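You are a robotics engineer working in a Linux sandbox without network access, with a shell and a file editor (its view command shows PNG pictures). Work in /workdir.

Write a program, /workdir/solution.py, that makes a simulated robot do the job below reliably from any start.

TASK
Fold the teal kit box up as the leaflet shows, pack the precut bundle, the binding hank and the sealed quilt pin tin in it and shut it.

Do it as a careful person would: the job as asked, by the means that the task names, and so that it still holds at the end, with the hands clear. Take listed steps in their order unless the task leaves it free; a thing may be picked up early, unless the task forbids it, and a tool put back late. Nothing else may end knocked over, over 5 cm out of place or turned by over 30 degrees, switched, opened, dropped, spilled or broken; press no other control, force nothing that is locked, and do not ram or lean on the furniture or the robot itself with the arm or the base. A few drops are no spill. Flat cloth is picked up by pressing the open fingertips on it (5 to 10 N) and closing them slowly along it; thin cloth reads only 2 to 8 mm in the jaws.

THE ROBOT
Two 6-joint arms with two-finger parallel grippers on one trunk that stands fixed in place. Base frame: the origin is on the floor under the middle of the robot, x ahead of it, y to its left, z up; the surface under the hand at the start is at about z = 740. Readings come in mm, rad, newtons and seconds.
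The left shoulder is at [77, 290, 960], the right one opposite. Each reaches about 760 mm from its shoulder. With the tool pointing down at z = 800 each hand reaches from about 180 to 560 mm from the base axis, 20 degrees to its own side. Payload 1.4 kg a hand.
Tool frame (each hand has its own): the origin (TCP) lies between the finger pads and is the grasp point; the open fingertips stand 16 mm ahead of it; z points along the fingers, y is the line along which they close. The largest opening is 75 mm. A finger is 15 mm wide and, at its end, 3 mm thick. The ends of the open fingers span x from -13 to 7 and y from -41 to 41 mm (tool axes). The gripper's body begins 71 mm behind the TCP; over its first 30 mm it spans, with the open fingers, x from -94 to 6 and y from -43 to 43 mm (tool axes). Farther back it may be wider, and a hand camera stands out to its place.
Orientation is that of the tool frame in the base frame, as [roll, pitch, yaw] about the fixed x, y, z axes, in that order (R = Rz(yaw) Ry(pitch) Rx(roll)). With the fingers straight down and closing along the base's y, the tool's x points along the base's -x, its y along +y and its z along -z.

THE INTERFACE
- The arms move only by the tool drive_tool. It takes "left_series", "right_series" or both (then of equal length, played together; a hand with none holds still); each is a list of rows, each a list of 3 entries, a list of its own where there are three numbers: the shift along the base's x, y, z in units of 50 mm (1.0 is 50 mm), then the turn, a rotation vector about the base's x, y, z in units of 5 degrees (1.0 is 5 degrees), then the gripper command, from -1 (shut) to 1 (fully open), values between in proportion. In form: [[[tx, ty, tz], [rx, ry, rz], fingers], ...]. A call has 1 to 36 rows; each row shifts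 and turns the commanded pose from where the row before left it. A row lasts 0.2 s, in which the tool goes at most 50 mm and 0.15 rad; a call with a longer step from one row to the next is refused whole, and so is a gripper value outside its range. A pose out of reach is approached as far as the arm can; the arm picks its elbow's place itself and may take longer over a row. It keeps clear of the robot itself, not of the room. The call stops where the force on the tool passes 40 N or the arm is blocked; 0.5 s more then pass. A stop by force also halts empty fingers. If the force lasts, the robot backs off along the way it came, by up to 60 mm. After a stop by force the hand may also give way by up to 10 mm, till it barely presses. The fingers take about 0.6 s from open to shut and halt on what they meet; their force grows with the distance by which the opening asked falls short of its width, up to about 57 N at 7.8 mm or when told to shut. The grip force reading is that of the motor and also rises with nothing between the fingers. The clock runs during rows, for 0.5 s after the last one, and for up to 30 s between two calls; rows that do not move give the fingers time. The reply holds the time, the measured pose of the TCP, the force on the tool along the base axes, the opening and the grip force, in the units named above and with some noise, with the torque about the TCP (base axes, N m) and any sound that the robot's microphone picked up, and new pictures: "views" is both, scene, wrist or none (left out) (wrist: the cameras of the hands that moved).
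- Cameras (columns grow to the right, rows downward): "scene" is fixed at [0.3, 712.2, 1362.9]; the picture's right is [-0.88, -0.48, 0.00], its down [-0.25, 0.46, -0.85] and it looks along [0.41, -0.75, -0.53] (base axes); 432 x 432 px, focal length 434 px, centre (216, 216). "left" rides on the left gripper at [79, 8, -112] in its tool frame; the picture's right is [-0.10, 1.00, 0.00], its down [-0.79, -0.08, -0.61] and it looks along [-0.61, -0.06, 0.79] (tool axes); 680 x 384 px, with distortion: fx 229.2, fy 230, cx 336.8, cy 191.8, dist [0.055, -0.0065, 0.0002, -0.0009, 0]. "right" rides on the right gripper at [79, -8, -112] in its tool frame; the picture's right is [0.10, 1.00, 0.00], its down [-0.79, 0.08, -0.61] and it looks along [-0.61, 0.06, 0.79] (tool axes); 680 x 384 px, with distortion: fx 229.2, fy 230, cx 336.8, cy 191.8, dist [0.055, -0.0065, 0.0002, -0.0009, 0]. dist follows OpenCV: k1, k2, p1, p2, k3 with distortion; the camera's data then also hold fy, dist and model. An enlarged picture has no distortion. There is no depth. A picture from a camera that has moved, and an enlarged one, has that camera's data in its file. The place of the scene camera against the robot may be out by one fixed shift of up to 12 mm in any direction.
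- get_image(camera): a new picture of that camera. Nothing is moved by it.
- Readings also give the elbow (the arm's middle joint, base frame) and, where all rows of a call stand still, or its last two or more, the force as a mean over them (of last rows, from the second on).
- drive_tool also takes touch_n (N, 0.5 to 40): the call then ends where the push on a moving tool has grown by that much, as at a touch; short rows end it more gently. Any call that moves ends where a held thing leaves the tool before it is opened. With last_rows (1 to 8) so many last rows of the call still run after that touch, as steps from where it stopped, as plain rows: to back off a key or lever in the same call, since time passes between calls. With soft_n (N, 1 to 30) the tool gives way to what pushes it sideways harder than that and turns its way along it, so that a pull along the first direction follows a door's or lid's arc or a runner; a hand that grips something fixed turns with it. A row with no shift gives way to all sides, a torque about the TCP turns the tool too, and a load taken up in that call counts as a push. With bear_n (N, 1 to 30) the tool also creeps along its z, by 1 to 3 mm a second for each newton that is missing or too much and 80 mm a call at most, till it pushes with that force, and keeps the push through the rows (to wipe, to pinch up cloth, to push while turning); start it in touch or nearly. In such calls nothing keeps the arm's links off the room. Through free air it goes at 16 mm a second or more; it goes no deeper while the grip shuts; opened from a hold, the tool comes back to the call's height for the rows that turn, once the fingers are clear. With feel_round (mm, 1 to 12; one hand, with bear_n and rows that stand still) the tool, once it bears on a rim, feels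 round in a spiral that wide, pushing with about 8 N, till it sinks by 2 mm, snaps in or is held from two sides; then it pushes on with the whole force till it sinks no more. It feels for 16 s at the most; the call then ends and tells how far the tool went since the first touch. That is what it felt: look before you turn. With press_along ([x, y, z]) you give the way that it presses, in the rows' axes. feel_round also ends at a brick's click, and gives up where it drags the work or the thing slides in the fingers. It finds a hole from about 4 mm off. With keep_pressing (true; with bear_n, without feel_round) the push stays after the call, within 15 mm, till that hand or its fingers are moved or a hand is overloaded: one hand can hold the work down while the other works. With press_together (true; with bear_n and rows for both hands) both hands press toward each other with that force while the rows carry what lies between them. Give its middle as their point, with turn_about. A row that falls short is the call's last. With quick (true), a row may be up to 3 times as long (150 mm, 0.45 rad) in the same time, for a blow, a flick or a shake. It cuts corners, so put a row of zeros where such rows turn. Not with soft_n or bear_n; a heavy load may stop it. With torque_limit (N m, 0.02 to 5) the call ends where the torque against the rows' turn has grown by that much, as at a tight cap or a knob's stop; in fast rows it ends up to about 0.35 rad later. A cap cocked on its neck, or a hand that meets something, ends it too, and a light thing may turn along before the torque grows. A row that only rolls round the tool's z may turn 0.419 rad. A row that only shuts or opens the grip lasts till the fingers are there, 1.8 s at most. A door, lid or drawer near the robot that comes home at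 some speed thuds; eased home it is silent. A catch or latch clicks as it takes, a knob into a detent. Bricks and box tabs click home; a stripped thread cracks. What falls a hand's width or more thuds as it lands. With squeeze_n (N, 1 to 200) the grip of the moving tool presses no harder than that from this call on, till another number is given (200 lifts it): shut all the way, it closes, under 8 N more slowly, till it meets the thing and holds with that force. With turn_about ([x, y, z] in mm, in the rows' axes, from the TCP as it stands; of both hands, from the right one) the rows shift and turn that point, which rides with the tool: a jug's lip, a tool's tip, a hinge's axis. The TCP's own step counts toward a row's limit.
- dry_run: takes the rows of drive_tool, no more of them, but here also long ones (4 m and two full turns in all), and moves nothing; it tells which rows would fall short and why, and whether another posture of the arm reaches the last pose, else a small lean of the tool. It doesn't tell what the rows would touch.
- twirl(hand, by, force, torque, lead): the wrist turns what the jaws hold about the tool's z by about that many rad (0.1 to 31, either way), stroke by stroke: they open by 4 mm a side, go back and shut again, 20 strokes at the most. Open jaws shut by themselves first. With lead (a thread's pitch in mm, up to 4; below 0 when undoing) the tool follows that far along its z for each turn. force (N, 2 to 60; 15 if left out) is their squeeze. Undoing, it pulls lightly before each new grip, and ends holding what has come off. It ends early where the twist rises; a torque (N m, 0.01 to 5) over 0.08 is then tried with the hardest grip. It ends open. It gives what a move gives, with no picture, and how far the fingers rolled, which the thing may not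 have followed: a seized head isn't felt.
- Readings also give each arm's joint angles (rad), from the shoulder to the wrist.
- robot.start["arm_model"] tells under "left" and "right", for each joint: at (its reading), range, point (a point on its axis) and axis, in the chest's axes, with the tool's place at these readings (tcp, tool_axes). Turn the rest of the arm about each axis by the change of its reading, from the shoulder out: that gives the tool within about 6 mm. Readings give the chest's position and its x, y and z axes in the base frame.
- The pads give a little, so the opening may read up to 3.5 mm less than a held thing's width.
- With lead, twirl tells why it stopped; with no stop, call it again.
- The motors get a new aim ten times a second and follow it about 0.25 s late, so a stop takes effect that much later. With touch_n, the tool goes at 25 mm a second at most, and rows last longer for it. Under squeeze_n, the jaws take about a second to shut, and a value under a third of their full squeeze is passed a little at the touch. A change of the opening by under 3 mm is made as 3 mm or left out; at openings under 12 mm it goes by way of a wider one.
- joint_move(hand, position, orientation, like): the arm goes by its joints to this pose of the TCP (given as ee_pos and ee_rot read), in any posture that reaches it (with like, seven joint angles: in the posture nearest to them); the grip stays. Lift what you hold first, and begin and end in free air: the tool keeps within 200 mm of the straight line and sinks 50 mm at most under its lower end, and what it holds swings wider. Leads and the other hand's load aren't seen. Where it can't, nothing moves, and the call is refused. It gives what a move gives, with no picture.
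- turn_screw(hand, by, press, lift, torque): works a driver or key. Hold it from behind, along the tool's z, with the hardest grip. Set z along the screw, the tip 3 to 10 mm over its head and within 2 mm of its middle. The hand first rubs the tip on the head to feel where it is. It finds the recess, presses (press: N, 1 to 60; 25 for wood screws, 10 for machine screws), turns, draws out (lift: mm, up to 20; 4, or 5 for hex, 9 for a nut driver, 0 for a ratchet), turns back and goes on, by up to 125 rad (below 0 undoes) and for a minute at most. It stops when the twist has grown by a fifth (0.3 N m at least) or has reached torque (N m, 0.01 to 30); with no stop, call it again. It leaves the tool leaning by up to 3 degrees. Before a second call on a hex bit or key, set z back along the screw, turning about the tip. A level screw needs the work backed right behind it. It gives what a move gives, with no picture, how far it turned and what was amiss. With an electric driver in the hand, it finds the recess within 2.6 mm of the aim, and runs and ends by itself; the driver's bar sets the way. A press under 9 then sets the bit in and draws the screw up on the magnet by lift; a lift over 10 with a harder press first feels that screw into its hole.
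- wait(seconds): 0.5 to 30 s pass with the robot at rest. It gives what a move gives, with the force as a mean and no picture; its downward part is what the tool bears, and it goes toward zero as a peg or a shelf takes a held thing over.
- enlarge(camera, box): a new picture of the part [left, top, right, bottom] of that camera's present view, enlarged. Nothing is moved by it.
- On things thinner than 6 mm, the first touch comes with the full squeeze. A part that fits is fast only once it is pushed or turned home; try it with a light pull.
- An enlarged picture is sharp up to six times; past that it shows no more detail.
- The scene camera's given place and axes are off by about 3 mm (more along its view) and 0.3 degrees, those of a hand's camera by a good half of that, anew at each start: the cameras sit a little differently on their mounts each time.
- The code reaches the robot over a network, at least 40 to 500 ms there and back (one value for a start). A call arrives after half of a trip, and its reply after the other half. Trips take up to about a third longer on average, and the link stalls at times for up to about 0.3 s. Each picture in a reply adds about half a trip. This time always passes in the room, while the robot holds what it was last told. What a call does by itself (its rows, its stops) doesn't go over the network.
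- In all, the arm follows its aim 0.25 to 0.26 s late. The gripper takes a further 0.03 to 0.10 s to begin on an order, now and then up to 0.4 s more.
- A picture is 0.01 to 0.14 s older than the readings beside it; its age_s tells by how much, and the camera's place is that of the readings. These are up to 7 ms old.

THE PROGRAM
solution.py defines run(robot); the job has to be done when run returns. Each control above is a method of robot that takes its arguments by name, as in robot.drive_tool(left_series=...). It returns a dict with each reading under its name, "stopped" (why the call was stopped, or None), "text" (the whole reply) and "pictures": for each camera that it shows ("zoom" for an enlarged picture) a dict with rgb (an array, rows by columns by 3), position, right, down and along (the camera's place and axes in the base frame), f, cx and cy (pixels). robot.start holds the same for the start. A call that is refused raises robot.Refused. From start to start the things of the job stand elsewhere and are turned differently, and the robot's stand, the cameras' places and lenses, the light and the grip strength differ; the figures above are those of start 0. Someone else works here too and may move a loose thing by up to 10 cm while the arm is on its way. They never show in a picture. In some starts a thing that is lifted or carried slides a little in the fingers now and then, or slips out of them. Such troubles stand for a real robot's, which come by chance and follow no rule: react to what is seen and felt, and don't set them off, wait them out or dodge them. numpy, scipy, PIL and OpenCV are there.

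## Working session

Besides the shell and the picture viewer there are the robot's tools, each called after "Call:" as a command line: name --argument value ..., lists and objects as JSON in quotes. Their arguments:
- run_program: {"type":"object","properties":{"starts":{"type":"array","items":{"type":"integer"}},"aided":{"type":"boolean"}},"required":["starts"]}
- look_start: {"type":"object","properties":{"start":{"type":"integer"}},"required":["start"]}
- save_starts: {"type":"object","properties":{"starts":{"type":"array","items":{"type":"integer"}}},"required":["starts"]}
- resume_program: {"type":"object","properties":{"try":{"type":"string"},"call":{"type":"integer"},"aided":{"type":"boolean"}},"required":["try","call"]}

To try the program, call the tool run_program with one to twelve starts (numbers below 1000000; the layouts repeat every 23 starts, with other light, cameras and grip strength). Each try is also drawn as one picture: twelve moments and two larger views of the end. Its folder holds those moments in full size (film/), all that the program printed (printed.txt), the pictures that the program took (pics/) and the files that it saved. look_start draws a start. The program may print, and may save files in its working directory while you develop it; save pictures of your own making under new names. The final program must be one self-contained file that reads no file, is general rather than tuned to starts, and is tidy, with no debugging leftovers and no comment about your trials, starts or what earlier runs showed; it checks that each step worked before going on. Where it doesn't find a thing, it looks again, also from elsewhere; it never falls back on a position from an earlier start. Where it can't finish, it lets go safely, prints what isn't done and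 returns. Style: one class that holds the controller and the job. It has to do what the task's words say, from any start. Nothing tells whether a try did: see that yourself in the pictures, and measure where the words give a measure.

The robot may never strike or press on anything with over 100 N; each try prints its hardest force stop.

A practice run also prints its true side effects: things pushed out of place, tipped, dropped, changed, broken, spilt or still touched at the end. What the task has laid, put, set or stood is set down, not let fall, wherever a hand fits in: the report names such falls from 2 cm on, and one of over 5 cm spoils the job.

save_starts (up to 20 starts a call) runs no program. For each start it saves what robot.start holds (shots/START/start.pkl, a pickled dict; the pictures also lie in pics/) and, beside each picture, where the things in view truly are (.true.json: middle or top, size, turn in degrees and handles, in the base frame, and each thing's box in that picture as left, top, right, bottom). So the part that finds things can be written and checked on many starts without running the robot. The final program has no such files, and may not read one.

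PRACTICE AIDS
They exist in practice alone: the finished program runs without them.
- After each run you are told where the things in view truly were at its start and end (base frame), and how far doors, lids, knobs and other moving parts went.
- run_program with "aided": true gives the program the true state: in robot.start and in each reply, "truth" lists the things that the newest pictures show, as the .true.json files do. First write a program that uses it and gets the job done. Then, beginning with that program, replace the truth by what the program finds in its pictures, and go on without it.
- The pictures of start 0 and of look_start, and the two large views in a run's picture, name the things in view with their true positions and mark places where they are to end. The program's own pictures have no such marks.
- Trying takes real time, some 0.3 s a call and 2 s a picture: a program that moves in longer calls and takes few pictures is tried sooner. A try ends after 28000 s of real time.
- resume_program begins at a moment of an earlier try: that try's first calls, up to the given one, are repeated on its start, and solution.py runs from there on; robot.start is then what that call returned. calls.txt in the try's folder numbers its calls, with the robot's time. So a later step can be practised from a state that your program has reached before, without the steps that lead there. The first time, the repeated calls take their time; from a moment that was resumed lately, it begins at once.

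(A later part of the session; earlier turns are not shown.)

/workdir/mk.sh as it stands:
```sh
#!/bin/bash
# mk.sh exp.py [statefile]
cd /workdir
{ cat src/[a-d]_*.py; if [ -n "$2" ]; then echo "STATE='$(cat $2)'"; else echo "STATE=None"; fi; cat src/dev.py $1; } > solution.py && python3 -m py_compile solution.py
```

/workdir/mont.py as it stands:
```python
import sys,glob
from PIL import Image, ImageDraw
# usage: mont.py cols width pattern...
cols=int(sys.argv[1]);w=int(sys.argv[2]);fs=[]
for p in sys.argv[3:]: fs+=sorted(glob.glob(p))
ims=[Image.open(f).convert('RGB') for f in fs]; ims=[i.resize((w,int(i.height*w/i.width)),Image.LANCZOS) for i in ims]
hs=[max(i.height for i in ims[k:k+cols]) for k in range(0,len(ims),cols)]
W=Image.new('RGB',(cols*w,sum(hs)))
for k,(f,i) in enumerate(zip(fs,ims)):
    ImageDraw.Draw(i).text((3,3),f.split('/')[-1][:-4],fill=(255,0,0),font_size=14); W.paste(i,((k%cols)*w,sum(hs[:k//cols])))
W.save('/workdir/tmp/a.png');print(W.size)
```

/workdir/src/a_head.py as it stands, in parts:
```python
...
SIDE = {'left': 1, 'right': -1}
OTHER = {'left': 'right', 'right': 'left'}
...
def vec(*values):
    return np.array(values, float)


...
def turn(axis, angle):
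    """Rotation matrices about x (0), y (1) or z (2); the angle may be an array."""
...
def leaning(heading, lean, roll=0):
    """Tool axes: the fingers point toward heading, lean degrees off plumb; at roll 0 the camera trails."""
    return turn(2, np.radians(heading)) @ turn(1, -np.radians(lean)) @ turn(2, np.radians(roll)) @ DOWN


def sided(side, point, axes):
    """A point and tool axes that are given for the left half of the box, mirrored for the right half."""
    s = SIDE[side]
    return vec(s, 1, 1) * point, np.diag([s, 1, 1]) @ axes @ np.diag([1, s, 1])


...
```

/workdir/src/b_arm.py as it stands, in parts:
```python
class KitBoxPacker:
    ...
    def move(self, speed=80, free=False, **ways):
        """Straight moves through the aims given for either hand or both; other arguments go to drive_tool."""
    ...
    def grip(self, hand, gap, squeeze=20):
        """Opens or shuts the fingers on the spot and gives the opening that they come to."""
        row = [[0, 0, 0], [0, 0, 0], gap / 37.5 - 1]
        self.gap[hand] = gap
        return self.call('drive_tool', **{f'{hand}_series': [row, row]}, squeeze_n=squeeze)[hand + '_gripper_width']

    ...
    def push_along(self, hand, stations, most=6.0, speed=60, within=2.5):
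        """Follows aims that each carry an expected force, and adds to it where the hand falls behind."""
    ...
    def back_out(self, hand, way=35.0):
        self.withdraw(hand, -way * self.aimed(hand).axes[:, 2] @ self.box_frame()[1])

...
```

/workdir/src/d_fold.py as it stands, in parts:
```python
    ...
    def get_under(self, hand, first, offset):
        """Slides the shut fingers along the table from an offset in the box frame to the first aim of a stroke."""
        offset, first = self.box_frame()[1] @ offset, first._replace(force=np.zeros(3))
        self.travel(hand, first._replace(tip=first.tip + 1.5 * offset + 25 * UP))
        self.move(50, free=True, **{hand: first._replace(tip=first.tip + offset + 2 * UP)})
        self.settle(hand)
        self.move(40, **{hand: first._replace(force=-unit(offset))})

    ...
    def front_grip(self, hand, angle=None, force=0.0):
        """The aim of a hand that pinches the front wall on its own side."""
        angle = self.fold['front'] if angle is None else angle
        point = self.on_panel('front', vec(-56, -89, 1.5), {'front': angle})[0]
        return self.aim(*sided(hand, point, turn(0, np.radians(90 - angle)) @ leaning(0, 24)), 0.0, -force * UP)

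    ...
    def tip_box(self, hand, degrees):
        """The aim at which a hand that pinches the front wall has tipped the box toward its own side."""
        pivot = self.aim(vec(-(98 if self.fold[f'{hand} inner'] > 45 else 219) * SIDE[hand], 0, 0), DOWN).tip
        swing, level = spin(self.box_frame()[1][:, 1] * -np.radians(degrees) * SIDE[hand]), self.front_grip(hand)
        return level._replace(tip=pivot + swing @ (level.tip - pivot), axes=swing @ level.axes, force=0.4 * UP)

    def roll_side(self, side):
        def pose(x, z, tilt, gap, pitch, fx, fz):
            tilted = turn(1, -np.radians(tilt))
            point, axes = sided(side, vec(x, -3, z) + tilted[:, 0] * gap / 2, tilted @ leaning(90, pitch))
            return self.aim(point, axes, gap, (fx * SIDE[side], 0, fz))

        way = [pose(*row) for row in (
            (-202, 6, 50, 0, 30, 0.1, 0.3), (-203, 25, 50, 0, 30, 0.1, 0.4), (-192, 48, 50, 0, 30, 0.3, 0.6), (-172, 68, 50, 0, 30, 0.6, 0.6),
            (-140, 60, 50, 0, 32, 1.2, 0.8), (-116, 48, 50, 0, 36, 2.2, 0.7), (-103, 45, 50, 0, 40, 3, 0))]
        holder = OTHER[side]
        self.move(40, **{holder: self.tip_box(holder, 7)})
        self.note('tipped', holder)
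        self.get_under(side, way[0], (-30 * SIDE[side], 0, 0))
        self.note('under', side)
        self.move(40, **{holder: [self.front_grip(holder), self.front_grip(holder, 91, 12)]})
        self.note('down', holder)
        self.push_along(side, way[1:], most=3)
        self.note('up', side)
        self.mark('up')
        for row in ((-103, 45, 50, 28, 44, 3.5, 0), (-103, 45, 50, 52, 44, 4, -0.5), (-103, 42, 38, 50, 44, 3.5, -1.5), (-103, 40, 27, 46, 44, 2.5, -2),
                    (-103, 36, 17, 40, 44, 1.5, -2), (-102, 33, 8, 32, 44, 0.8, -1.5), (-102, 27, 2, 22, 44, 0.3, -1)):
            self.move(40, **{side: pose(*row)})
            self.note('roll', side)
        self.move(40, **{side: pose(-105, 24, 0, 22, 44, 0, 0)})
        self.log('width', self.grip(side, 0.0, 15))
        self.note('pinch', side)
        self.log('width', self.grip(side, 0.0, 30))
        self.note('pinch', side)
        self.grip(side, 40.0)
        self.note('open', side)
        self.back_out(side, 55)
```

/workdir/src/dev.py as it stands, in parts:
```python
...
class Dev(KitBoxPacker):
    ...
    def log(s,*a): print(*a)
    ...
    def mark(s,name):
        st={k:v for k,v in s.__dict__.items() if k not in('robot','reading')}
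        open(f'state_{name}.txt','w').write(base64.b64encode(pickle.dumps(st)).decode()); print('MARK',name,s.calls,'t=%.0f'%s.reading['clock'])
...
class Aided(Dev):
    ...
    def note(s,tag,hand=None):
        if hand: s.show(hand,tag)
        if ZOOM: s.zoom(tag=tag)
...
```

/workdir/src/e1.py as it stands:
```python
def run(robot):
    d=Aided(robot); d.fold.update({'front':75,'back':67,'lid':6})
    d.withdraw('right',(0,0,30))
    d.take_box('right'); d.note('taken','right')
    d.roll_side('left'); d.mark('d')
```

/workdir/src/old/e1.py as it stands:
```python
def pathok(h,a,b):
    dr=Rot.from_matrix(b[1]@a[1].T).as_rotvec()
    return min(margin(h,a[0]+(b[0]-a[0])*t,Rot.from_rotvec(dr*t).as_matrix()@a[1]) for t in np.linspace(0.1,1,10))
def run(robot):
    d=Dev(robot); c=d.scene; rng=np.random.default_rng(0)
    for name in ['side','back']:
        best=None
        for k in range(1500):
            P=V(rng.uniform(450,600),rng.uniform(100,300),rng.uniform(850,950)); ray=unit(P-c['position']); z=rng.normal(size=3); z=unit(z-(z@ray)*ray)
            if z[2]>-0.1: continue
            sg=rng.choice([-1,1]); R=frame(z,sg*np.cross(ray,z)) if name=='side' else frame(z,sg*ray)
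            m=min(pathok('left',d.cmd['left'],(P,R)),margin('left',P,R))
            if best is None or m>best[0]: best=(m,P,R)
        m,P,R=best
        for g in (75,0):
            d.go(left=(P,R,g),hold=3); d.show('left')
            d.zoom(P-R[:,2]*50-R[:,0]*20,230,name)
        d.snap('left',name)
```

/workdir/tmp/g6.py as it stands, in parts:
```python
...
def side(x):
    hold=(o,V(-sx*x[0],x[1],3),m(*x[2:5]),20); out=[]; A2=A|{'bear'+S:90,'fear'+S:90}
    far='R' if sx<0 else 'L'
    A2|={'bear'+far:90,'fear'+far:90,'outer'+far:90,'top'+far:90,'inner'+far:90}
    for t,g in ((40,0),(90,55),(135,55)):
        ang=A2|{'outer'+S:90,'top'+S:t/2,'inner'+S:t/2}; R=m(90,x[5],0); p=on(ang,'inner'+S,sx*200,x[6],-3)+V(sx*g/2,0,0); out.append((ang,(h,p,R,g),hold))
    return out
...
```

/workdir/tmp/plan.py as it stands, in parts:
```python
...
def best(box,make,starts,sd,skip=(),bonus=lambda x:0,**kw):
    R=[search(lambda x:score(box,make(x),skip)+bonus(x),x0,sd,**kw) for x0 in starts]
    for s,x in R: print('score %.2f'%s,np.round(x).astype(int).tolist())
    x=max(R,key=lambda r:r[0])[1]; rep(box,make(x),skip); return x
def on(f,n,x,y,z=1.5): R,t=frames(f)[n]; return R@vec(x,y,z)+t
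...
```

View /workdir/tmp/a.png

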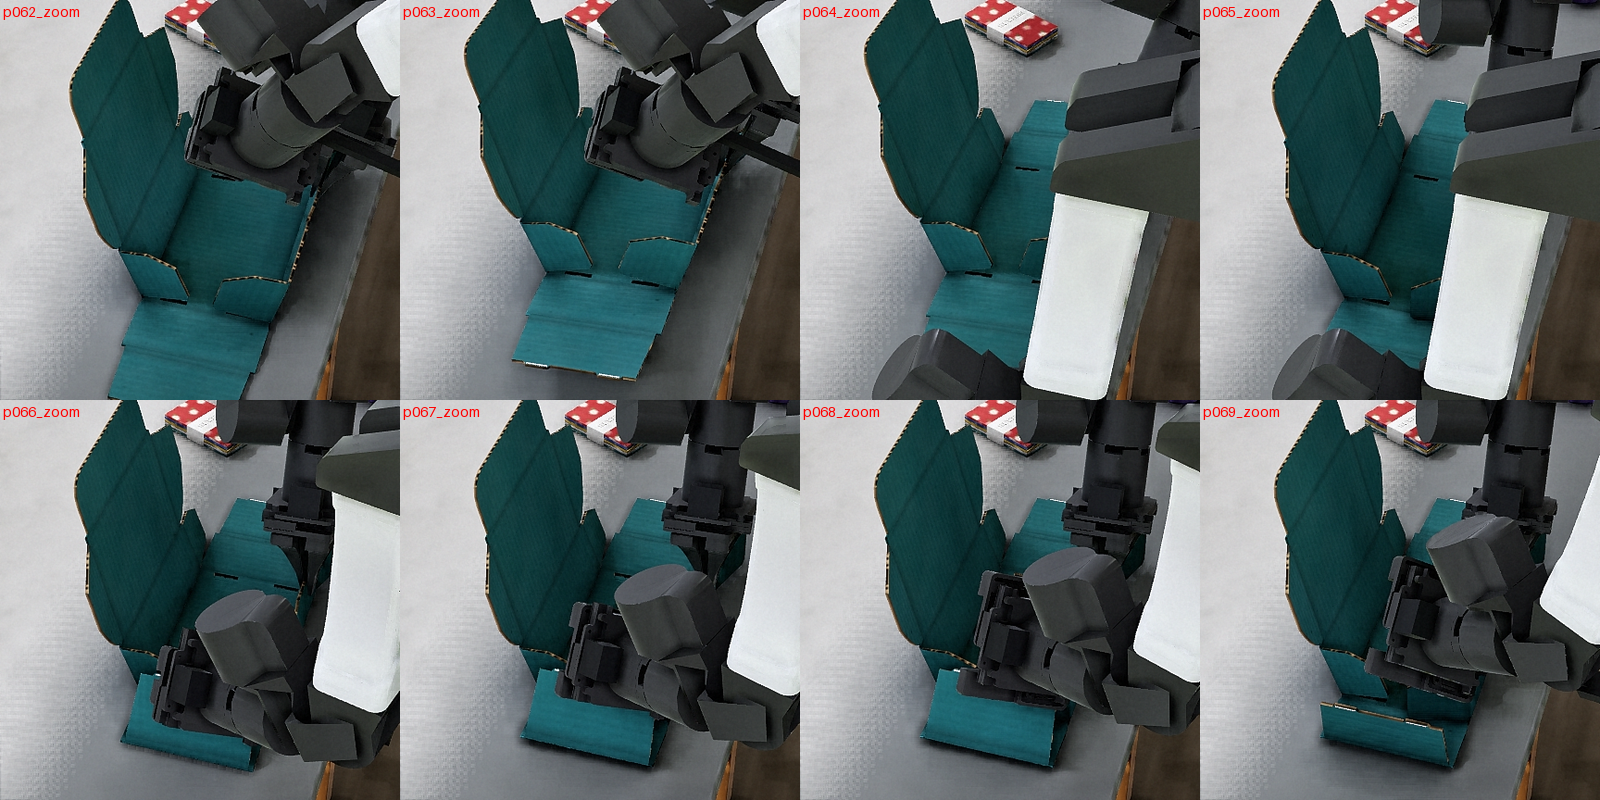

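```bash
cd /workdir && cat runs/039_start19/printed.txt | cut -c1-170 | grep -v '^    \[' | tail -32; grep -h "^over\|^part\|^tilted" runs/03[678]_start19/printed.txt | grep -v "p=" | cut -c1-200
```

```text
width 2.8
  seen 237 0.88 [2.1 1.6 0.3 0.6 0.8 0.8 0.7 2.7]
look [450.4   1.2 -87.8] [ 6.4 -0.8  0.2] front=82/82 back=75/77 lid=8/6 lfe=-19/-19 lbe=-7/-12
MARK a 230 t=447
over l p=[-60.2  40.7  34.3] err=[-2.6 -3.  -2.4] F=[ 0.3  0.5 -0.1] w=0.0
over [444.   2. -88.] 0 front=82 back=68 lid=6 lfe=-19 lbe=148 lw=13 rfe=-19 rbe=-12
over l p=[-59.1 -37.2  32.2] err=[ 2.6  0.2 -0.5] F=[ 0.3 -0.4 -0.1] w=0.0
over [445.   2. -88.] 0 front=75 back=67 lid=6? lfe=143 lbe=76 lw=13? rfe=-19 rbe=-12
  seen 116 0.94 [ 1.8  1.8  0.4  3.   1.8  2.6 30.   0.9]
look [451.3   0.2 -88. ] [ 6.3 -1.8  0. ] front=82/75 back=70/67 lid=1/6 lfe=82/78 lbe=77/76
 [445.   2. -88.] 0 front=75 back=67 lid=6 lfe=78 lbe=76 lw=13 rfe=-19 rbe=-12
MARK b 271 t=506
  seen 123 0.78 [1.8 1.6 0.3]
look [450.9  -0.3 -87.6] [ 5.9 -2.3  0.4] front=82/75
edge l p=[-181.5   -6.5    7.3] err=[ 0.4 -1.7 -1. ] F=[ 2.5  0.  -1.5] w=70.3
up l p=[-131.3   -4.3   92. ] err=[11.8  0.6 -3. ] F=[ 2.1 -0.  -1.4] w=70.3
 [445.   2. -88.] 0 front=75 back=67 lid=6? lfe=78 lbe=76 lw=13 lo=1 lt=-1 rfe=-19 rbe=-12?
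  seen 197 0.63 [1.7 1.5 0.3 1.1 1.7 1.7]
look [451.5   1.8 -88. ] [ 6.5 -0.2  0. ] front=82/75 lo=2/1 lt=1/-1 li=1/-0
MARK c 283 t=525
part [458. -22. -34.] 0 back=77 lid=21 tuck=1 lw=18
part [459. -29. -40.] 0 back=92 lid=10 tuck=1 lw=13
part [459. -29. -40.] 0 back=129 lid=10 tuck=1 lw=13
over [459. -29. -40.] 0 back=145 lid=1 tuck=1 lbe=-24 lw=13
over [462. -27. -38.] 0 front=1 back=80 lid=9 tuck=1? lbe=-9 lw=13 rbe=-9
tilted [452. -34. -35.] 39 front=38 back=13 lid=15 tuck=1 lw=9 lo=2 ro=1
part [461. -23. -35.] 0 front=12 back=76 lid=21 lw=18 lo=1
over [460. -31. -41.] 0 front=12 back=148 lid=-2 lbe=-30 lw=13
over [473. -24. -34.] 0 front=56 back=79 lid=6 lbe=-12 lw=13 rbe=-12
over [461. -31. -41.] 0 front=150 back=82 lid=6 lfe=-39 lbe=-12 lw=13 rfe=-39 rbe=-12
```

```bash
cd /workdir
python3 - <<'E'
s=open('src/d_fold.py').read()
s=s.replace("self.front_grip(holder, 91, 12)]})","self.front_grip(holder, 72, 12)]})")
s=s.replace('''        self.mark('up')
''','''        self.move(40, **{holder: self.front_grip(holder, 90, 12)})
        self.note('up', side)
        self.mark('up')
''')
open('src/d_fold.py','w').write(s)
E
./mk.sh src/e1.py runs/039_start19/state_b.txt
```

```text
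(no output)
```

Call:
resume_program --try "039_start19" --call 271 --aided true

```text
start 19: the program ran to its end; ended at 558 s after 46 calls; force stops 0; side effects: kit box front is still touched; kit box left inner is still touched; picture: runs/046_start19/film.png
truly, at the start (base frame, mm): teal kit box middle [463.0, -45.0, 741.0], turned -81.0 degrees; precut bundle middle [567.0, -341.0, 749.0], turned 65.0 degrees; teal kit box inside top [466.0, -44.0, 743.0], turned -81.0 degrees; binding hank middle [555.0, 411.0, 748.0], turned -178.0 degrees; sealed quilt pin tin middle [630.0, -224.0, 748.0], turned -167.0 degrees; teal kit box left front ear middle [357.0, 61.0, 741.0], turned to -0.0 degrees (shut 90.0, open 0.0); teal kit box left wall top middle [437.0, 113.0, 741.0], turned to 0.0 degrees (shut 90.0, open 0.0); teal kit box left inner wall middle [432.0, 144.0, 741.0], turned to 0.0 degrees (shut 90.0, open 0.0); teal kit box left outer wall middle [442.0, 81.0, 741.0], turned to -0.0 degrees (shut 90.0, open 0.0); teal kit box right front ear middle [396.0, -178.0, 741.0], turned to -0.0 degrees (shut 90.0, open 0.0); teal kit box front wall middle [376.0, -59.0, 741.0], turned to 0.0 degrees (shut 90.0, open 0.0); teal kit box left back ear middle [529.0, 88.0, 741.0], turned to 0.0 degrees (shut 90.0, open 0.0); teal kit box right outer wall middle [483.0, -171.0, 741.0], turned to -0.0 degrees (shut 90.0, open 0.0); teal kit box right wall top middle [488.0, -203.0, 741.0], turned to 0.0 degrees (shut 90.0, open 0.0); teal kit box right inner wall middle [493.0, -234.0, 741.0], turned to 0.0 degrees (shut 90.0, open 0.0); teal kit box back wall middle [550.0, -31.0, 741.0], turned to -0.0 degrees (shut 90.0, open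 0.0)
truly, at the end (base frame, mm): teal kit box middle [450.0, -17.0, 741.0], turned -92.0 degrees; precut bundle middle [567.0, -341.0, 749.0], turned 65.0 degrees; teal kit box inside top [454.0, -18.0, 743.0], turned -92.0 degrees; binding hank middle [555.0, 411.0, 748.0], turned -178.0 degrees; teal kit box left inner wall middle [455.0, 88.0, 833.0], turned to 2.2 degrees (shut 90.0, open 0.0); teal kit box right front ear middle [379.0, -135.0, 769.0], turned to -15.9 degrees (shut 90.0, open 0.0); teal kit box left wall top middle [455.0, 94.0, 801.0], turned to 21.3 degrees (shut 90.0, open 0.0); teal kit box front wall middle [392.0, -15.0, 770.0], turned to 90.5 degrees (shut 90.0, open 0.0); teal kit box left front ear middle [422.0, 79.0, 769.0], turned to 88.8 degrees (shut 90.0, open 0.0); teal kit box left outer wall middle [455.0, 88.0, 770.0], turned to 76.7 degrees (shut 90.0, open 0.0); teal kit box right outer wall middle [445.0, -145.0, 742.0], turned to 0.8 degrees (shut 90.0, open 0.0); teal kit box left back ear middle [500.0, 78.0, 777.0], turned to 83.6 degrees (shut 90.0, open 0.0); teal kit box right wall top middle [444.0, -177.0, 742.0], turned to 0.9 degrees (shut 90.0, open 0.0); teal kit box back wall middle [520.0, -20.0, 768.0], turned to 67.7 degrees (shut 90.0, open 0.0); teal kit box right back ear middle [518.0, -141.0, 766.0], turned to -8.3 degrees (shut 90.0, open 0.0); teal kit box right inner wall middle [442.0, -209.0, 744.0], turned to 0.7 degrees (shut 90.0, open 0.0)
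truly, parts that move: teal kit box left front ear turns from 90 (shut) to 0 (open) degrees: -0 at the start, -0 to 111.7 on the way, 88.8 at the end; teal kit box left wall top turns from 90 (shut) to 0 (open) degrees: 0 at the start, -0.3 to 41 on the way, 21.3 at the end; teal kit box left inner wall turns from 90 (shut) to 0 (open) degrees: 0 at the start, -0.2 to 10.7 on the way, 2.2 at the end; teal kit box left outer wall turns from 90 (shut) to 0 (open) degrees: -0 at the start, -2.1 to 91.2 on the way, 76.7 at the end; teal kit box right front ear turns from 90 (shut) to 0 (open) degrees: -0 at the start, -19.4 to -0 on the way, -15.9 at the end; teal kit box front wall turns from 90 (shut) to 0 (open) degrees: 0 at the start, 0 to 92.1 on the way, 90.5 at the end; teal kit box left back ear turns from 90 (shut) to 0 (open) degrees: 0 at the start, 0 to 98 on the way, 83.6 at the end; teal kit box right outer wall turns from 90 (shut) to 0 (open) degrees: -0 at the start, -0 to 3.1 on the way, 0.8 at the end
29.]
    [-103.   -3.   45.] e [ 0.6 -1.9 -0.1] F3.0+-2.1 [ 3. -3. -2.] [ 59. -70.  29.]
up l p=[-102.4   -4.9   44.9] err=[-2.2  0.6  2. ] F=[0.9 0.  0. ] w=0.0
up [446.   0. -89.] 0 front=71 back=68 lid=6? lfe=91 lbe=91 lw=13 lo=91 lt=1 li=1 rfe=-16 rbe=-11? ro=1 rt=1 ri=1?
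up l p=[-102.7   -3.7   44.1] err=[-2.5  1.9  1.2] F=[0.9 0.  0. ] w=0.0
up [446.   0. -89.] 0 front=90 back=68 lid=6? lfe=90 lbe=90 lw=13 lo=90 lt=1 li=1 rfe=-16 rbe=-11? ro=1 rt=1 ri=1?
MARK up 295 t=540
roll l p=[-108.9   -3.9   39.3] err=[-14.9  -0.9 -16.4] F=[ 3.5 -0.   0. ] w=27.6
roll [447.  -2. -90.] 2 front=91 back=68 lid=6? lfe=90 lbe=90 lw=13 lo=90 lt=1 li=1 rfe=-16 rbe=-11? ro=1 rt=1 ri=1?
roll l p=[-111.    -3.6   41.5] err=[-24.7  -0.6 -23.4] F=[ 4.   0.  -0.5] w=50.8
roll [449.  -5. -92.] 4 front=92 back=68 lid=6? lfe=90 lbe=90 lw=13 lo=90 lt=1 li=1 rfe=-16 rbe=-11? ro=3 rt=1 ri=1?
roll l p=[-108.5   -2.3   41.9] err=[-25.2   0.7 -15.5] F=[ 3.5 -0.  -1.5] w=51.1
roll [449. -11. -92.] 2 front=92 back=68 lid=6? lfe=90 lbe=90 lw=13 lo=90 lt=1 li=1 rfe=-16 rbe=-11? ro=2 rt=1 ri=1?
roll l p=[-106.6   -2.1   40.7] err=[-24.1   0.9  -9.7] F=[ 2.5  0.  -2. ] w=47.6
roll [448. -15. -92.] 1 front=92 back=68 lid=6? lfe=96 lbe=91 lw=13 lo=91 lt=5 li=4 rfe=-16 rbe=-11? ro=1 rt=1 ri=1?
roll l p=[-105.2    1.3   42.3] err=[-21.3   4.3   0.4] F=[ 1.5 -0.  -2. ] w=40.2
roll [449. -15. -92.] 0 front=91 back=68 lid=6? lfe=110 lbe=93 lw=13 lo=91 lt=14 li=5 rfe=-16 rbe=-11? ro=1 rt=1 ri=1?
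roll l p=[-105.6    3.4   43.1] err=[-19.4   6.4   7.8] F=[ 0.8 -0.  -1.5] w=33.2
roll [449. -15. -92.] 0 front=91 back=68 lid=6? lfe=110 lbe=94 lw=13 lo=91 lt=23 li=6 rfe=-16 rbe=-11? ro=1 rt=1 ri=1?
roll l p=[-104.5    6.8   41.2] err=[-13.5   9.8  13.8] F=[ 0.3  0.  -1. ] w=22.4
roll [449. -15. -92.] 0 front=91 back=68 lid=6? lfe=107 lbe=95 lw=13 lo=91 lt=29 li=7 rfe=-16 rbe=-11? ro=1 rt=1 ri=1?
width 0.0
pinch l p=[-101.5    5.6   32.4] err=[-7.5  8.6  8.4] F=[0. 0. 0.] w=0.0
pinch [449. -15. -92.] 0 front=91 back=68 lid=6? lfe=90 lbe=94 lw=13 lo=90 lt=29 li=11 rfe=-16 rbe=-11? ro=1 rt=1 ri=1?
width 0.0
pinch l p=[-101.1    6.3   33. ] err=[-7.1  9.3  9. ] F=[0. 0. 0.] w=0.0
pinch [449. -15. -92.] 0 front=91 back=68 lid=6? lfe=90 lbe=94 lw=13 lo=90 lt=29 li=11 rfe=-16 rbe=-11? ro=1 rt=1 ri=1?
open l p=[-120.2    7.3   35.3] err=[-26.2  10.3  11.2] F=[0. 0. 0.] w=39.2
open [450. -17. -92.] 0 front=90 back=68 lid=6? lfe=112 lbe=98 lw=13 lo=91 lt=41 li=2 rfe=-16 rbe=-11? ro=1 rt=1 ri=1?
MARK d 317 t=558
```

```bash
cd /workdir; head -20 runs/046_start19/printed.txt | cut -c1-150; python3 mont.py 4 400 $(ls runs/046_start19/p0*zoom.png | sed -n 5,12p)
```

```text
width 2.8
taken r p=[ 55.  -65.4  31.5] err=[-0.9  1.3  1. ] F=[0. 0. 0.] w=2.8
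taken [446.   2. -88.] 0 front=75 back=67 lid=6? lfe=78 lbe=76 lw=13 rfe=-19 rbe=-12
tipped r p=[ 63.5 -69.2  47.3] err=[ 2.6 -2.4 -2.8] F=[0.  0.  0.4] w=2.8
tipped [443.  -3. -88.] 7 front=71 back=67 lid=6? lfe=78 lbe=76 lw=13 rfe=-19 rbe=-12? ro=2 rt=1 ri=1
under l p=[-197.3   -6.8    7.2] err=[ 4.7 -3.8  1.2] F=[1. 0. 0.] w=0.0
under [443.  -2. -88.] 7 front=71 back=67 lid=6? lfe=78 lbe=76 lw=13? lo=-2 rfe=-19 rbe=-11? ro=3 rt=1 ri=1
down r p=[ 59.6 -69.6  29.6] err=[ 3.7 -1.3 -0.5] F=[  0.   0. -12.] w=2.8
down [445.   1. -89.] 0 front=72 back=68 lid=6? lfe=78 lbe=76 lw=13? lo=11 lt=6 li=5 rfe=-17 rbe=-11? ro=1 rt=1 ri=1
    [-203.   -3.   25.] e [-0.7  2.5  0.7] F0.4+0.0 [0. 0. 0.] [ 60. -70.  29.]
    [-192.   -3.   48.] e [-2.2  2.5  1.6] F0.7+-0.1 [ 1. -1. -0.] [ 60. -70.  29.]
    [-172.   -3.   68.] e [-0.3  3.3  3.7] F0.8+-0.2 [ 2. -3. -1.] [ 60. -69.  29.]
    [-140.   -3.   60.] e [ 2.8 -3.2  0.3] F1.4+-0.5 [ 3. -5. -2.] [ 60. -69.  29.]
    [-116.   -3.   48.] e [ 8.8 -1.  10. ] F2.3+-0.9 [ 2. -3. -1.] [ 60. -70.  29.]
    [-103.   -3.   45.] e [ 0.6 -1.9 -0.1] F3.0+-2.1 [ 3. -3. -2.] [ 59. -70.  29.]
up l p=[-102.4   -4.9   44.9] err=[-2.2  0.6  2. ] F=[0.9 0.  0. ] w=0.0
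up [446.   0. -89.] 0 front=71 back=68 lid=6? lfe=91 lbe=91 lw=13 lo=91 lt=1 li=1 rfe=-16 rbe=-11? ro=1 rt=1 ri=1?
up l p=[-102.7   -3.7   44.1] err=[-2.5  1.9  1.2] F=[0.9 0.  0. ] w=0.0
up [446.   0. -89.] 0 front=90 back=68 lid=6? lfe=90 lbe=90 lw=13 lo=90 lt=1 li=1 rfe=-16 rbe=-11? ro=1 rt=1 ri=1?
MARK up 295 t=540
(1600, 800)
```

View /workdir/tmp/a.png

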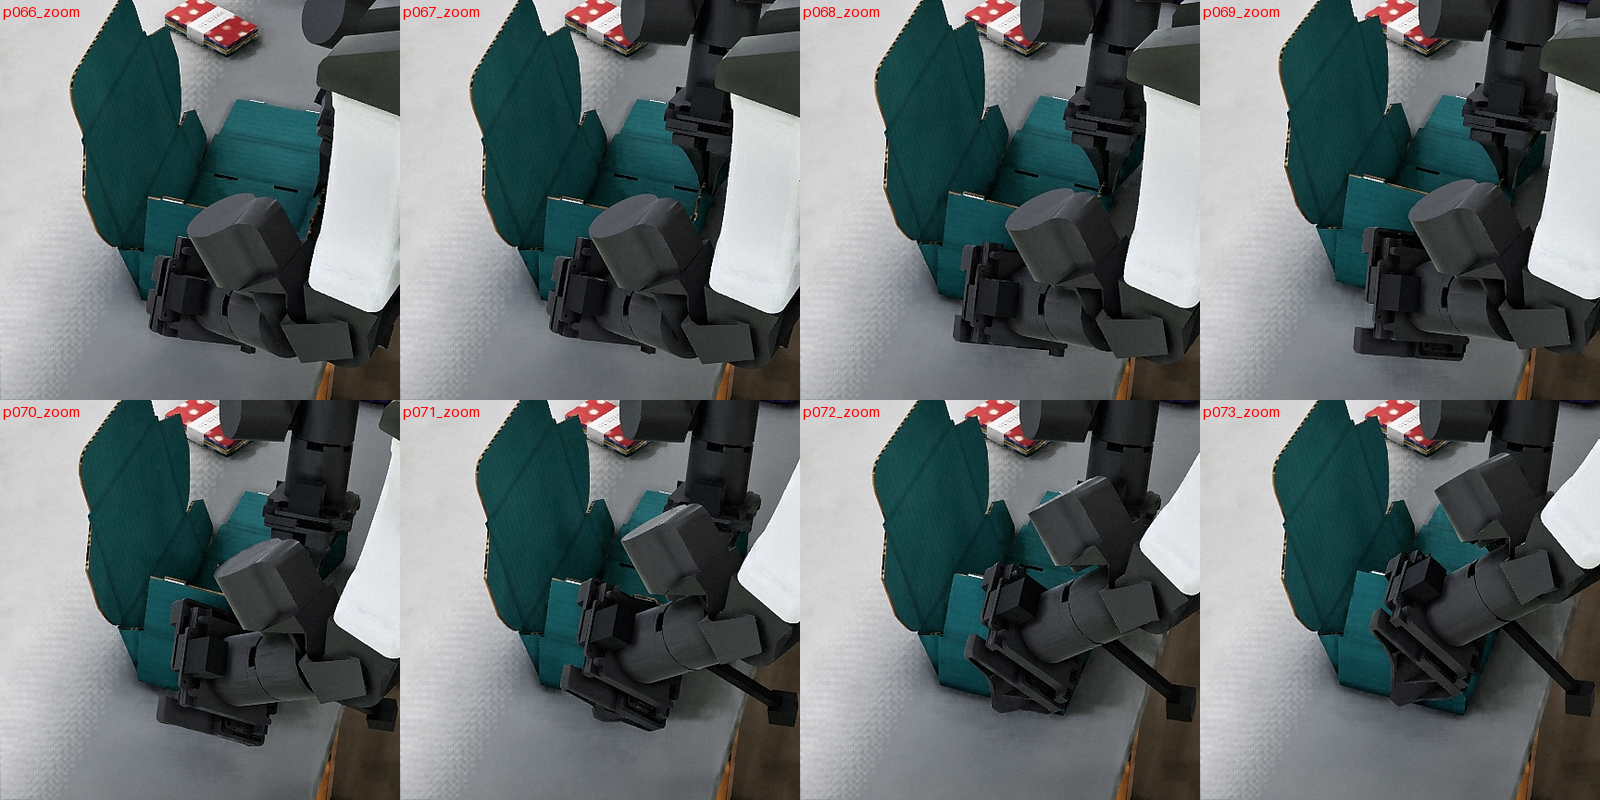

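```bash
cd /workdir && grep -h '^    \[\|^over.*p=' runs/038_start19/printed.txt | cut -c1-90 | tail -18; echo; grep -h '^    \[\|^over.*p=' runs/039_start19/printed.txt | cut -c1-80 | head -14; echo;  grep -h '^    \[\|^over.*p=' runs/037_start19/printed.txt | cut -c1-80 | head -26
```

```text
    [  28. -106.   14.] e [-0.  -0.8 -2.5] F0.5+0.0 [0. 0. 0.] [-31.  19.   2.]
    [  28. -102.   24.] e [-0.6 -1.4 -3.8] F1.7+0.3 [-0. -0.  0.] [-31.  19.   2.]
    [ 28. -96.  33.] e [-1.2 -4.3 -6.8] F2.2+0.7 [-1. -1.  1.] [-31.  19.   2.]
    [ 28. -89.  40.] e [-1.5 -3.5 -4.3] F2.7+1.6 [-1. -1.  1.] [-30.  19.   2.]
    [ 28. -80.  46.] e [-1.4 -0.9 -2.6] F3.2+2.3 [-1. -1.  1.] [-30.  18.   2.]
    [ 28. -70.  49.] e [-1.3 -0.6 -1.3] F3.6+2.6 [-1. -1.  1.] [-30.  18.   2.]
    [ 28. -60.  51.] e [-0.7  1.6  2.4] F4.1+2.7 [ 0. -1.  2.] [-30.  18.   2.]
    [ 28. -50.  50.] e [3.3 1.3 0.7] F4.6+2.3 [ 1. -1.  1.] [-30.  18.   2.]
    [ 28. -39.  47.] e [5.4 2.2 0.1] F5.0+1.7 [-1. -1.  1.] [-30.  18.   2.]
    [ 28. -30.  42.] e [ 4.9  0.8 -0.4] F5.5+0.3 [-3. -2.  1.] [-30.  18.   2.]
    [ 28. -22.  35.] e [ 4.7 -1.5  1.4] F5.9+-0.3 [-6. -2.  1.] [-30.  18.   2.]
    [ 28. -16.  26.] e [ 5.5 -4.8  5.2] F6.4+0.5 [-9. -1.  2.] [-30.  18.   2.]
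    [ 28. -16.  26.] e [ 5.6 -3.1  3.3] F6.4+2.2 [-11.   3.   4.] [-30.  18.   2.]
    [ 28. -16.  26.] e [ 5.4 -3.1  1.2] F6.4+3.3 [-12.   3.   5.] [-30.  18.   2.]
over r p=[ 33.4 -18.8  27.7] err=[16.9 -6.2 -3.9] F=[ 0.   4.  -8.9] w=0.0

over l p=[-60.2  40.7  34.3] err=[-2.6 -3.  -2.4] F=[ 0.3  0.5 -0.1] w=0.0
over l p=[-59.1 -37.2  32.2] err=[ 2.6  0.2 -0.5] F=[ 0.3 -0.4 -0.1] w=0.0

over l p=[-58.1  14.   32.3] err=[-3.1  0.   4.8] F=[ -0.   -5.1 -11.2] w=0.0
over r p=[ 23.2 -44.8   2.7] err=[ -4.8 -27.4 -22.8] F=[ 0.   0.3 -0.6] w=0.0
```

```bash
cd /workdir
python3 - <<'E'
s=open('src/d_fold.py').read()
a=s.index('    def roll_side(self, side):')
s=s[:a]+'''    def roll_side(self, side):
        def pose(x, z, tilt, gap, pitch, fx, fz):
            tilted = turn(1, -np.radians(tilt))
            point, axes = sided(side, vec(x, -3, z) - tilted[:, 0] * gap / 2, tilted @ leaning(90, pitch))
            return self.aim(point, axes, gap, (fx * SIDE[side], 0, fz))

        rise = [pose(*row) for row in (
            (-202, 6, 50, 0, 30, 0.1, 0.3), (-203, 25, 50, 0, 30, 0.2, 1), (-194, 50, 50, 0, 30, 0.5, 1), (-174, 76, 50, 0, 30, 0.9, 0.8),
            (-149, 95, 50, 0, 32, 1.2, 0.6), (-124, 104, 50, 0, 34, 1.5, 0.3), (-102, 106, 50, 0, 36, 1.8, 0))]
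        over = [pose(*row) for row in (
            (-102, 106, 50, 72, 38, 1.8, 0), (-89, 107, 50, 72, 40, 3.2, -0.7), (-77, 103, 50, 72, 40, 3, -1.5),
            (-66, 95, 50, 72, 40, 2.5, -2.5), (-55, 79, 42, 63, 40, 1.5, -3), (-50, 62, 30, 59, 40, 1, -3.5))]
        down = [pose(*row) for row in (
            (-51, 52, 24, 55, 40, 1, -4), (-53, 44, 18, 51, 40, 1, -4), (-57, 36, 12, 45, 40, 1, -3.5), (-63, 29, 7, 38, 40, 1, -3),
            (-75, 24, 2, 26, 40, 0.7, -2), (-84, 22, 0, 17, 40, 0.3, -1))]
        holder = OTHER[side]
        self.move(40, **{holder: self.tip_box(holder, 7)})
        self.get_under(side, rise[0], (-30 * SIDE[side], 0, 0))
        self.move(40, **{holder: [self.front_grip(holder), self.front_grip(holder, 72, 15)]})
        self.push_along(side, rise[1:], most=2, within=4)
        self.move(40, **{holder: self.front_grip(holder, 90, 15)})
        self.note('up', side)
        self.mark('up')
        self.push_along(side, over, most=3, within=4)
        self.note('over', side)
        for aim in down:
            self.move(40, **{side: aim})
            self.note('roll', side)
        self.log('width', self.grip(side, 0.0, 15))
        self.note('pinch', side)
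        self.log('width', self.grip(side, 0.0, 30))
        self.note('pinch', side)
        self.grip(side, 30.0)
        self.note('open', side)
        self.back_out(side, 55)
'''
open('src/d_fold.py','w').write(s)
E
./mk.sh src/e1.py runs/039_start19/state_b.txt && python3 dry.py -v | tail -32
```

```text
    approach 472 right 5 [ 56. -67.  30.] room 0.93 [11. 55. 51.]
width 74.9
    roll_side 995 right 3 [ 61. -67.  50.] room 0.90 [-9. 55. 62.]
    get_under 852 left 12 [-247.   -3.   31.] room 0.67 [36. 55. 88.]
    get_under 853 left 3 [-232.   -3.    8.] room 0.68 [ 12.  42. 258.]
    get_under 855 left 4 [-202.   -3.    6.] room 0.70 [ -2.  40. 230.]
    roll_side 997 right 7 [ 56. -68.  30.] room 0.91 [ -9.  55. 208.]
    push_along 332 left 2 [-203.   -3.   25.] room 0.74 [  8.  49. 205.]
    push_along 332 left 3 [-194.   -3.   50.] room 0.75 [ 26.  55. 189.]
    push_along 332 left 3 [-174.   -3.   76.] room 0.77 [ 51.  55. 165.]
    push_along 332 left 3 [-149.   -3.   95.] room 0.73 [ 52.  55. 140.]
    push_along 332 left 3 [-124.   -3.  104.] room 0.70 [ 41.  55. 117.]
    push_along 332 left 2 [-102.   -3.  106.] room 0.68 [35. 55. 95.]
    roll_side 999 right 4 [ 56. -59.  32.] room 0.92 [-9. 55. 79.]
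mark up
    push_along 332 left 3 [-125.   -3.   78.] room 0.62 [31. 55. 62.]
    push_along 332 left 2 [-112.   -3.   79.] room 0.60 [32. 55. 66.]
    push_along 332 left 2 [-100.   -3.   75.] room 0.61 [20. 55. 56.]
    push_along 332 left 2 [-89.  -3.  67.] room 0.62 [10. 55. 49.]
    push_along 332 left 2 [-78.  -3.  58.] room 0.65 [ 3. 55. 38.]
    push_along 332 left 3 [-76.  -3.  47.] room 0.70 [ 1. 55. 30.]
    roll_side 1005 left 2 [-76.  -3.  41.] room 0.78 [-0. 55. 30.]
    roll_side 1005 left 2 [-77.  -3.  36.] room 0.83 [-1. 55. 24.]
    roll_side 1005 left 2 [-79.  -3.  31.] room 0.88 [-2. 55. 19.]
    roll_side 1005 left 1 [-82.  -3.  27.] room 0.94 [-4. 55. 17.]
    roll_side 1005 left 1 [-88.  -3.  24.] room 0.98 [-6. 55. 18.]
    roll_side 1005 left 1 [-92.  -3.  22.] room 0.99 [-6. 55. 20.]
width 74.9
width 74.9
    withdraw 482 left 5 [-92. -38.  64.] room 0.89 [-1. 55. 14.]
mark d
dry ok
```

Call:
resume_program --try "039_start19" --call 271 --aided true

```text
start 19: the program crashed; ended at 554 s after 35 calls; force stops 0; side effects: kit box front is still touched; kit box left side is still touched; kit box left inner is still touched; picture: runs/047_start19/film.png
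truly, at the start (base frame, mm): teal kit box middle [463.0, -45.0, 741.0], turned -81.0 degrees; precut bundle middle [567.0, -341.0, 749.0], turned 65.0 degrees; teal kit box inside top [466.0, -44.0, 743.0], turned -81.0 degrees; binding hank middle [555.0, 411.0, 748.0], turned -178.0 degrees; sealed quilt pin tin middle [630.0, -224.0, 748.0], turned -167.0 degrees; teal kit box left front ear middle [357.0, 61.0, 741.0], turned to -0.0 degrees (shut 90.0, open 0.0); teal kit box left wall top middle [437.0, 113.0, 741.0], turned to 0.0 degrees (shut 90.0, open 0.0); teal kit box left inner wall middle [432.0, 144.0, 741.0], turned to 0.0 degrees (shut 90.0, open 0.0); teal kit box left outer wall middle [442.0, 81.0, 741.0], turned to -0.0 degrees (shut 90.0, open 0.0); teal kit box right front ear middle [396.0, -178.0, 741.0], turned to -0.0 degrees (shut 90.0, open 0.0); teal kit box front wall middle [376.0, -59.0, 741.0], turned to 0.0 degrees (shut 90.0, open 0.0); teal kit box left back ear middle [529.0, 88.0, 741.0], turned to 0.0 degrees (shut 90.0, open 0.0); teal kit box right outer wall middle [483.0, -171.0, 741.0], turned to -0.0 degrees (shut 90.0, open 0.0); teal kit box right wall top middle [488.0, -203.0, 741.0], turned to 0.0 degrees (shut 90.0, open 0.0); teal kit box right inner wall middle [493.0, -234.0, 741.0], turned to 0.0 degrees (shut 90.0, open 0.0); teal kit box back wall middle [550.0, -31.0, 741.0], turned to -0.0 degrees (shut 90.0, open 0.0)
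truly, at the end (base frame, mm): teal kit box middle [444.0, 0.0, 741.0], turned -89.0 degrees; precut bundle middle [567.0, -341.0, 749.0], turned 65.0 degrees; teal kit box inside top [448.0, 0.0, 743.0], turned -89.0 degrees; binding hank middle [555.0, 411.0, 748.0], turned -178.0 degrees; teal kit box left inner wall middle [443.0, 71.0, 792.0], turned to 100.6 degrees (shut 90.0, open 0.0); teal kit box left wall top middle [442.0, 97.0, 803.0], turned to 18.9 degrees (shut 90.0, open 0.0); teal kit box left outer wall middle [442.0, 98.0, 771.0], turned to 89.5 degrees (shut 90.0, open 0.0); teal kit box left front ear middle [409.0, 94.0, 769.0], turned to 89.5 degrees (shut 90.0, open 0.0); teal kit box left back ear middle [487.0, 95.0, 777.0], turned to 90.0 degrees (shut 90.0, open 0.0); teal kit box right front ear middle [379.0, -121.0, 769.0], turned to -16.6 degrees (shut 90.0, open 0.0); teal kit box front wall middle [385.0, -1.0, 770.0], turned to 90.3 degrees (shut 90.0, open 0.0); teal kit box right outer wall middle [446.0, -128.0, 742.0], turned to 0.8 degrees (shut 90.0, open 0.0); teal kit box back wall middle [514.0, 1.0, 769.0], turned to 67.9 degrees (shut 90.0, open 0.0); teal kit box left lid wing middle [535.0, 109.0, 853.0], turned to 12.8 degrees (shut 90.0, open 0.0); teal kit box right wall top middle [446.0, -160.0, 742.0], turned to 1.0 degrees (shut 90.0, open 0.0); teal kit box lid middle [541.0, 1.0, 850.0], turned to 5.6 degrees (shut 90.0, open 0.0)
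truly, parts that move: teal kit box left front ear turns from 90 (shut) to 0 (open) degrees: -0 at the start, -0 to 90.1 on the way, 89.5 at the end; teal kit box left wall top turns from 90 (shut) to 0 (open) degrees: 0 at the start, -0.6 to 53.6 on the way, 18.9 at the end; teal kit box left inner wall turns from 90 (shut) to 0 (open) degrees: 0 at the start, -0.4 to 100.7 on the way, 100.6 at the end; teal kit box left outer wall turns from 90 (shut) to 0 (open) degrees: -0 at the start, -1.9 to 90.5 on the way, 89.5 at the end; teal kit box right front ear turns from 90 (shut) to 0 (open) degrees: -0 at the start, -19.4 to -0 on the way, -16.6 at the end; teal kit box front wall turns from 90 (shut) to 0 (open) degrees: 0 at the start, 0 to 90.3 on the way, 90.3 at the end; teal kit box left back ear turns from 90 (shut) to 0 (open) degrees: 0 at the start, 0 to 99.7 on the way, 90 at the end; teal kit box right outer wall turns from 90 (shut) to 0 (open) degrees: -0 at the start, -0 to 2.8 on the way, 0.8 at the end
3+-1.1 [ 3. -5. -2.] [ 62. -72.  28.]
    [-124.   -3.  104.] e [ 0.3 -0.7  0.9] F1.5+-1.1 [ 3. -5. -2.] [ 62. -72.  28.]
    [-102.   -3.  106.] e [ 3.2 -5.2 -2.1] F1.8+-1.2 [ 3. -5. -2.] [ 61. -71.  28.]
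up l p=[-99.3  -7.  103.8] err=[-0.1  0.8 -0.3] F=[0.6 0.  0. ] w=0.0
up [443.   0. -89.] 0 front=90 back=67 lid=6? lfe=89 lbe=88 lw=13 lo=87 lt=7 li=6 rfe=-17 rbe=-11? ro=1 rt=1 ri=1?
MARK up 293 t=540
    [-125.   -3.   78.] e [ 4.1 -3.5  2.2] F1.8+0.0 [0. 0. 0.] [ 59. -61.  31.]
    [-112.   -3.   79.] e [ 4.6 -2.9  0.2] F3.3+-0.9 [-0.  1. -0.] [ 59. -62.  31.]
    [-100.   -3.   75.] e [-0.1 -0.3  1.2] F3.4+-2.0 [0. 1. 0.] [ 59. -62.  30.]
    [-89.  -3.  67.] e [ 0.6 -0.8 -0.5] F3.5+-1.8 [-0.  1. -0.] [ 59. -62.  30.]
    [-78.  -3.  58.] e [0.3 2.2 4.1] F3.4+-2.0 [-0.  1. -1.] [ 59. -62.  30.]
    [-76.  -3.  47.] e [1.3 8.4 8.3] F3.6+-1.4 [-0.  2. -1.] [ 59. -61.  30.]
    [-76.  -3.  47.] e [0.7 5.7 2.5] F3.6+-0.1 [ 0.  2. -1.] [ 59. -61.  30.]
over l p=[-74.9   2.7  49.8] err=[0.5 3.9 3. ] F=[ 1.   0.  -3.4] w=60.5
over [443.   0. -89.] 0 front=90 back=67 lid=6? lfe=90 lbe=97 lw=13 lo=90 lt=43 li=54 rfe=-17 rbe=-11? ro=1 rt=1 ri=1?
roll l p=[-74.9   2.3  45.1] err=[1.2 5.3 4.3] F=[ 1.  0. -4.] w=54.9
roll [443.   0. -89.] 0 front=90 back=67 lid=6? lfe=90 lbe=95 lw=13 lo=90 lt=34 li=73 rfe=-17 rbe=-11? ro=1 rt=1 ri=1?
roll l p=[-76.    3.3  42.8] err=[1.3 6.3 6.6] F=[ 1.  0. -4.] w=50.0
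roll [443.   0. -89.] 0 front=90 back=67 lid=6? lfe=90 lbe=93 lw=13 lo=90 lt=27 li=88 rfe=-17 rbe=-11? ro=1 rt=1 ri=1?
  >> ['stopped in row 2 (left hand): the held thing left the tool; the commanded pose is now the measured one']
Traceback (most recent call last):
  File "solution.py", line 1078, in run
    d.roll_side('left'); d.mark('d')
    ~~~~~~~~~~~^^^^^^^^
  File "solution.py", line 1005, in roll_side
    self.move(40, **{side: aim})
    ~~~~~~~~~^^^^^^^^^^^^^^^^^^^
  File "solution.py", line 313, in move
    self.play(paths, free, **options)
    ~~~~~~~~~^^^^^^^^^^^^^^^^^^^^^^^^
  File "solution.py", line 287, in play
    raise Setback(f'a move was cut short ({reply["stopped"] or "out of reach"})')
<run_path>.Setback: a move was cut short (stopped in row 2 (left hand): the held thing left the tool; the commanded pose is now the measured one)
```

```bash
cd /workdir && python3 mont.py 3 500 $(ls runs/047_start19/p0*zoom.png | tail -3)
```

```text
(1500, 500)
```

View /workdir/tmp/a.png

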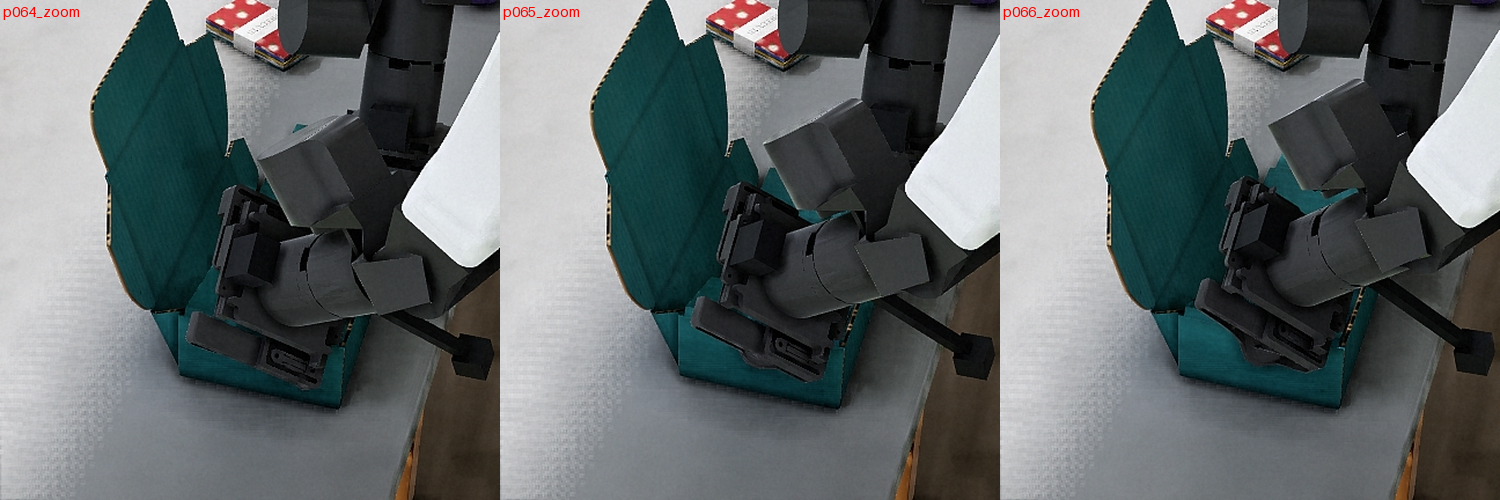

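```bash
cd /workdir
cat > tmp/p5.py <<'E'
exec(open('/workdir/tmp/plan.py').read())
box=(448,0,-89)
F={'lid':6,'left wing':12,'front':80,'left front ear':80,'right front ear':-15,'left back ear':80,'right back ear':-10}
def make(x):
    out=[]; hold=('right',vec(56,-63,31),leaning(180,24),3)
    for w,b in ((62,10),(75,0),(93,0)):
        f=F|{'back':w}; out.append((f,('left',on(f,'back',x[0],59+x[1],-1-b),leaning(*x[2:5]),0),hold))
    return out
x=best(box,make,[[-75,45,-10,52,90],[-75,45,-20,50,0],[-75,45,-10,52,-90]],[5,3,12,5,20],lo=[-84,35,-80,0,-180],hi=[-40,52,30,60,180],n=10)
E
python3 tmp/p5.py
```

```text
score -1.17 [-84, 41, 7, 59, 92]
score -1.15 [-84, 42, 7, 60, 95]
score -1.40 [-84, 48, 20, 60, -54]
l [-84.  90.  33.] m=0.54 c=-5 back[  6  -7 -16] t=24 a=37 | r [ 56. -63.  31.] m=1.07 c=-10 front[ -2   2 -16] t=83 a=63 gap=158
l [-84.  72.  41.] m=0.54 c=-4 left back ear[  6   2 -16] t=33 a=55 | r [ 56. -63.  31.] m=1.07 c=-10 front[ -2   2 -16] t=83 a=63 gap=153
l [-84.  59.  44.] m=0.54 c=-4 left back ear[  6  -2 -18] t=35 a=61 | r [ 56. -63.  31.] m=1.07 c=-10 front[ -2   2 -16] t=83 a=-4 gap=147
```

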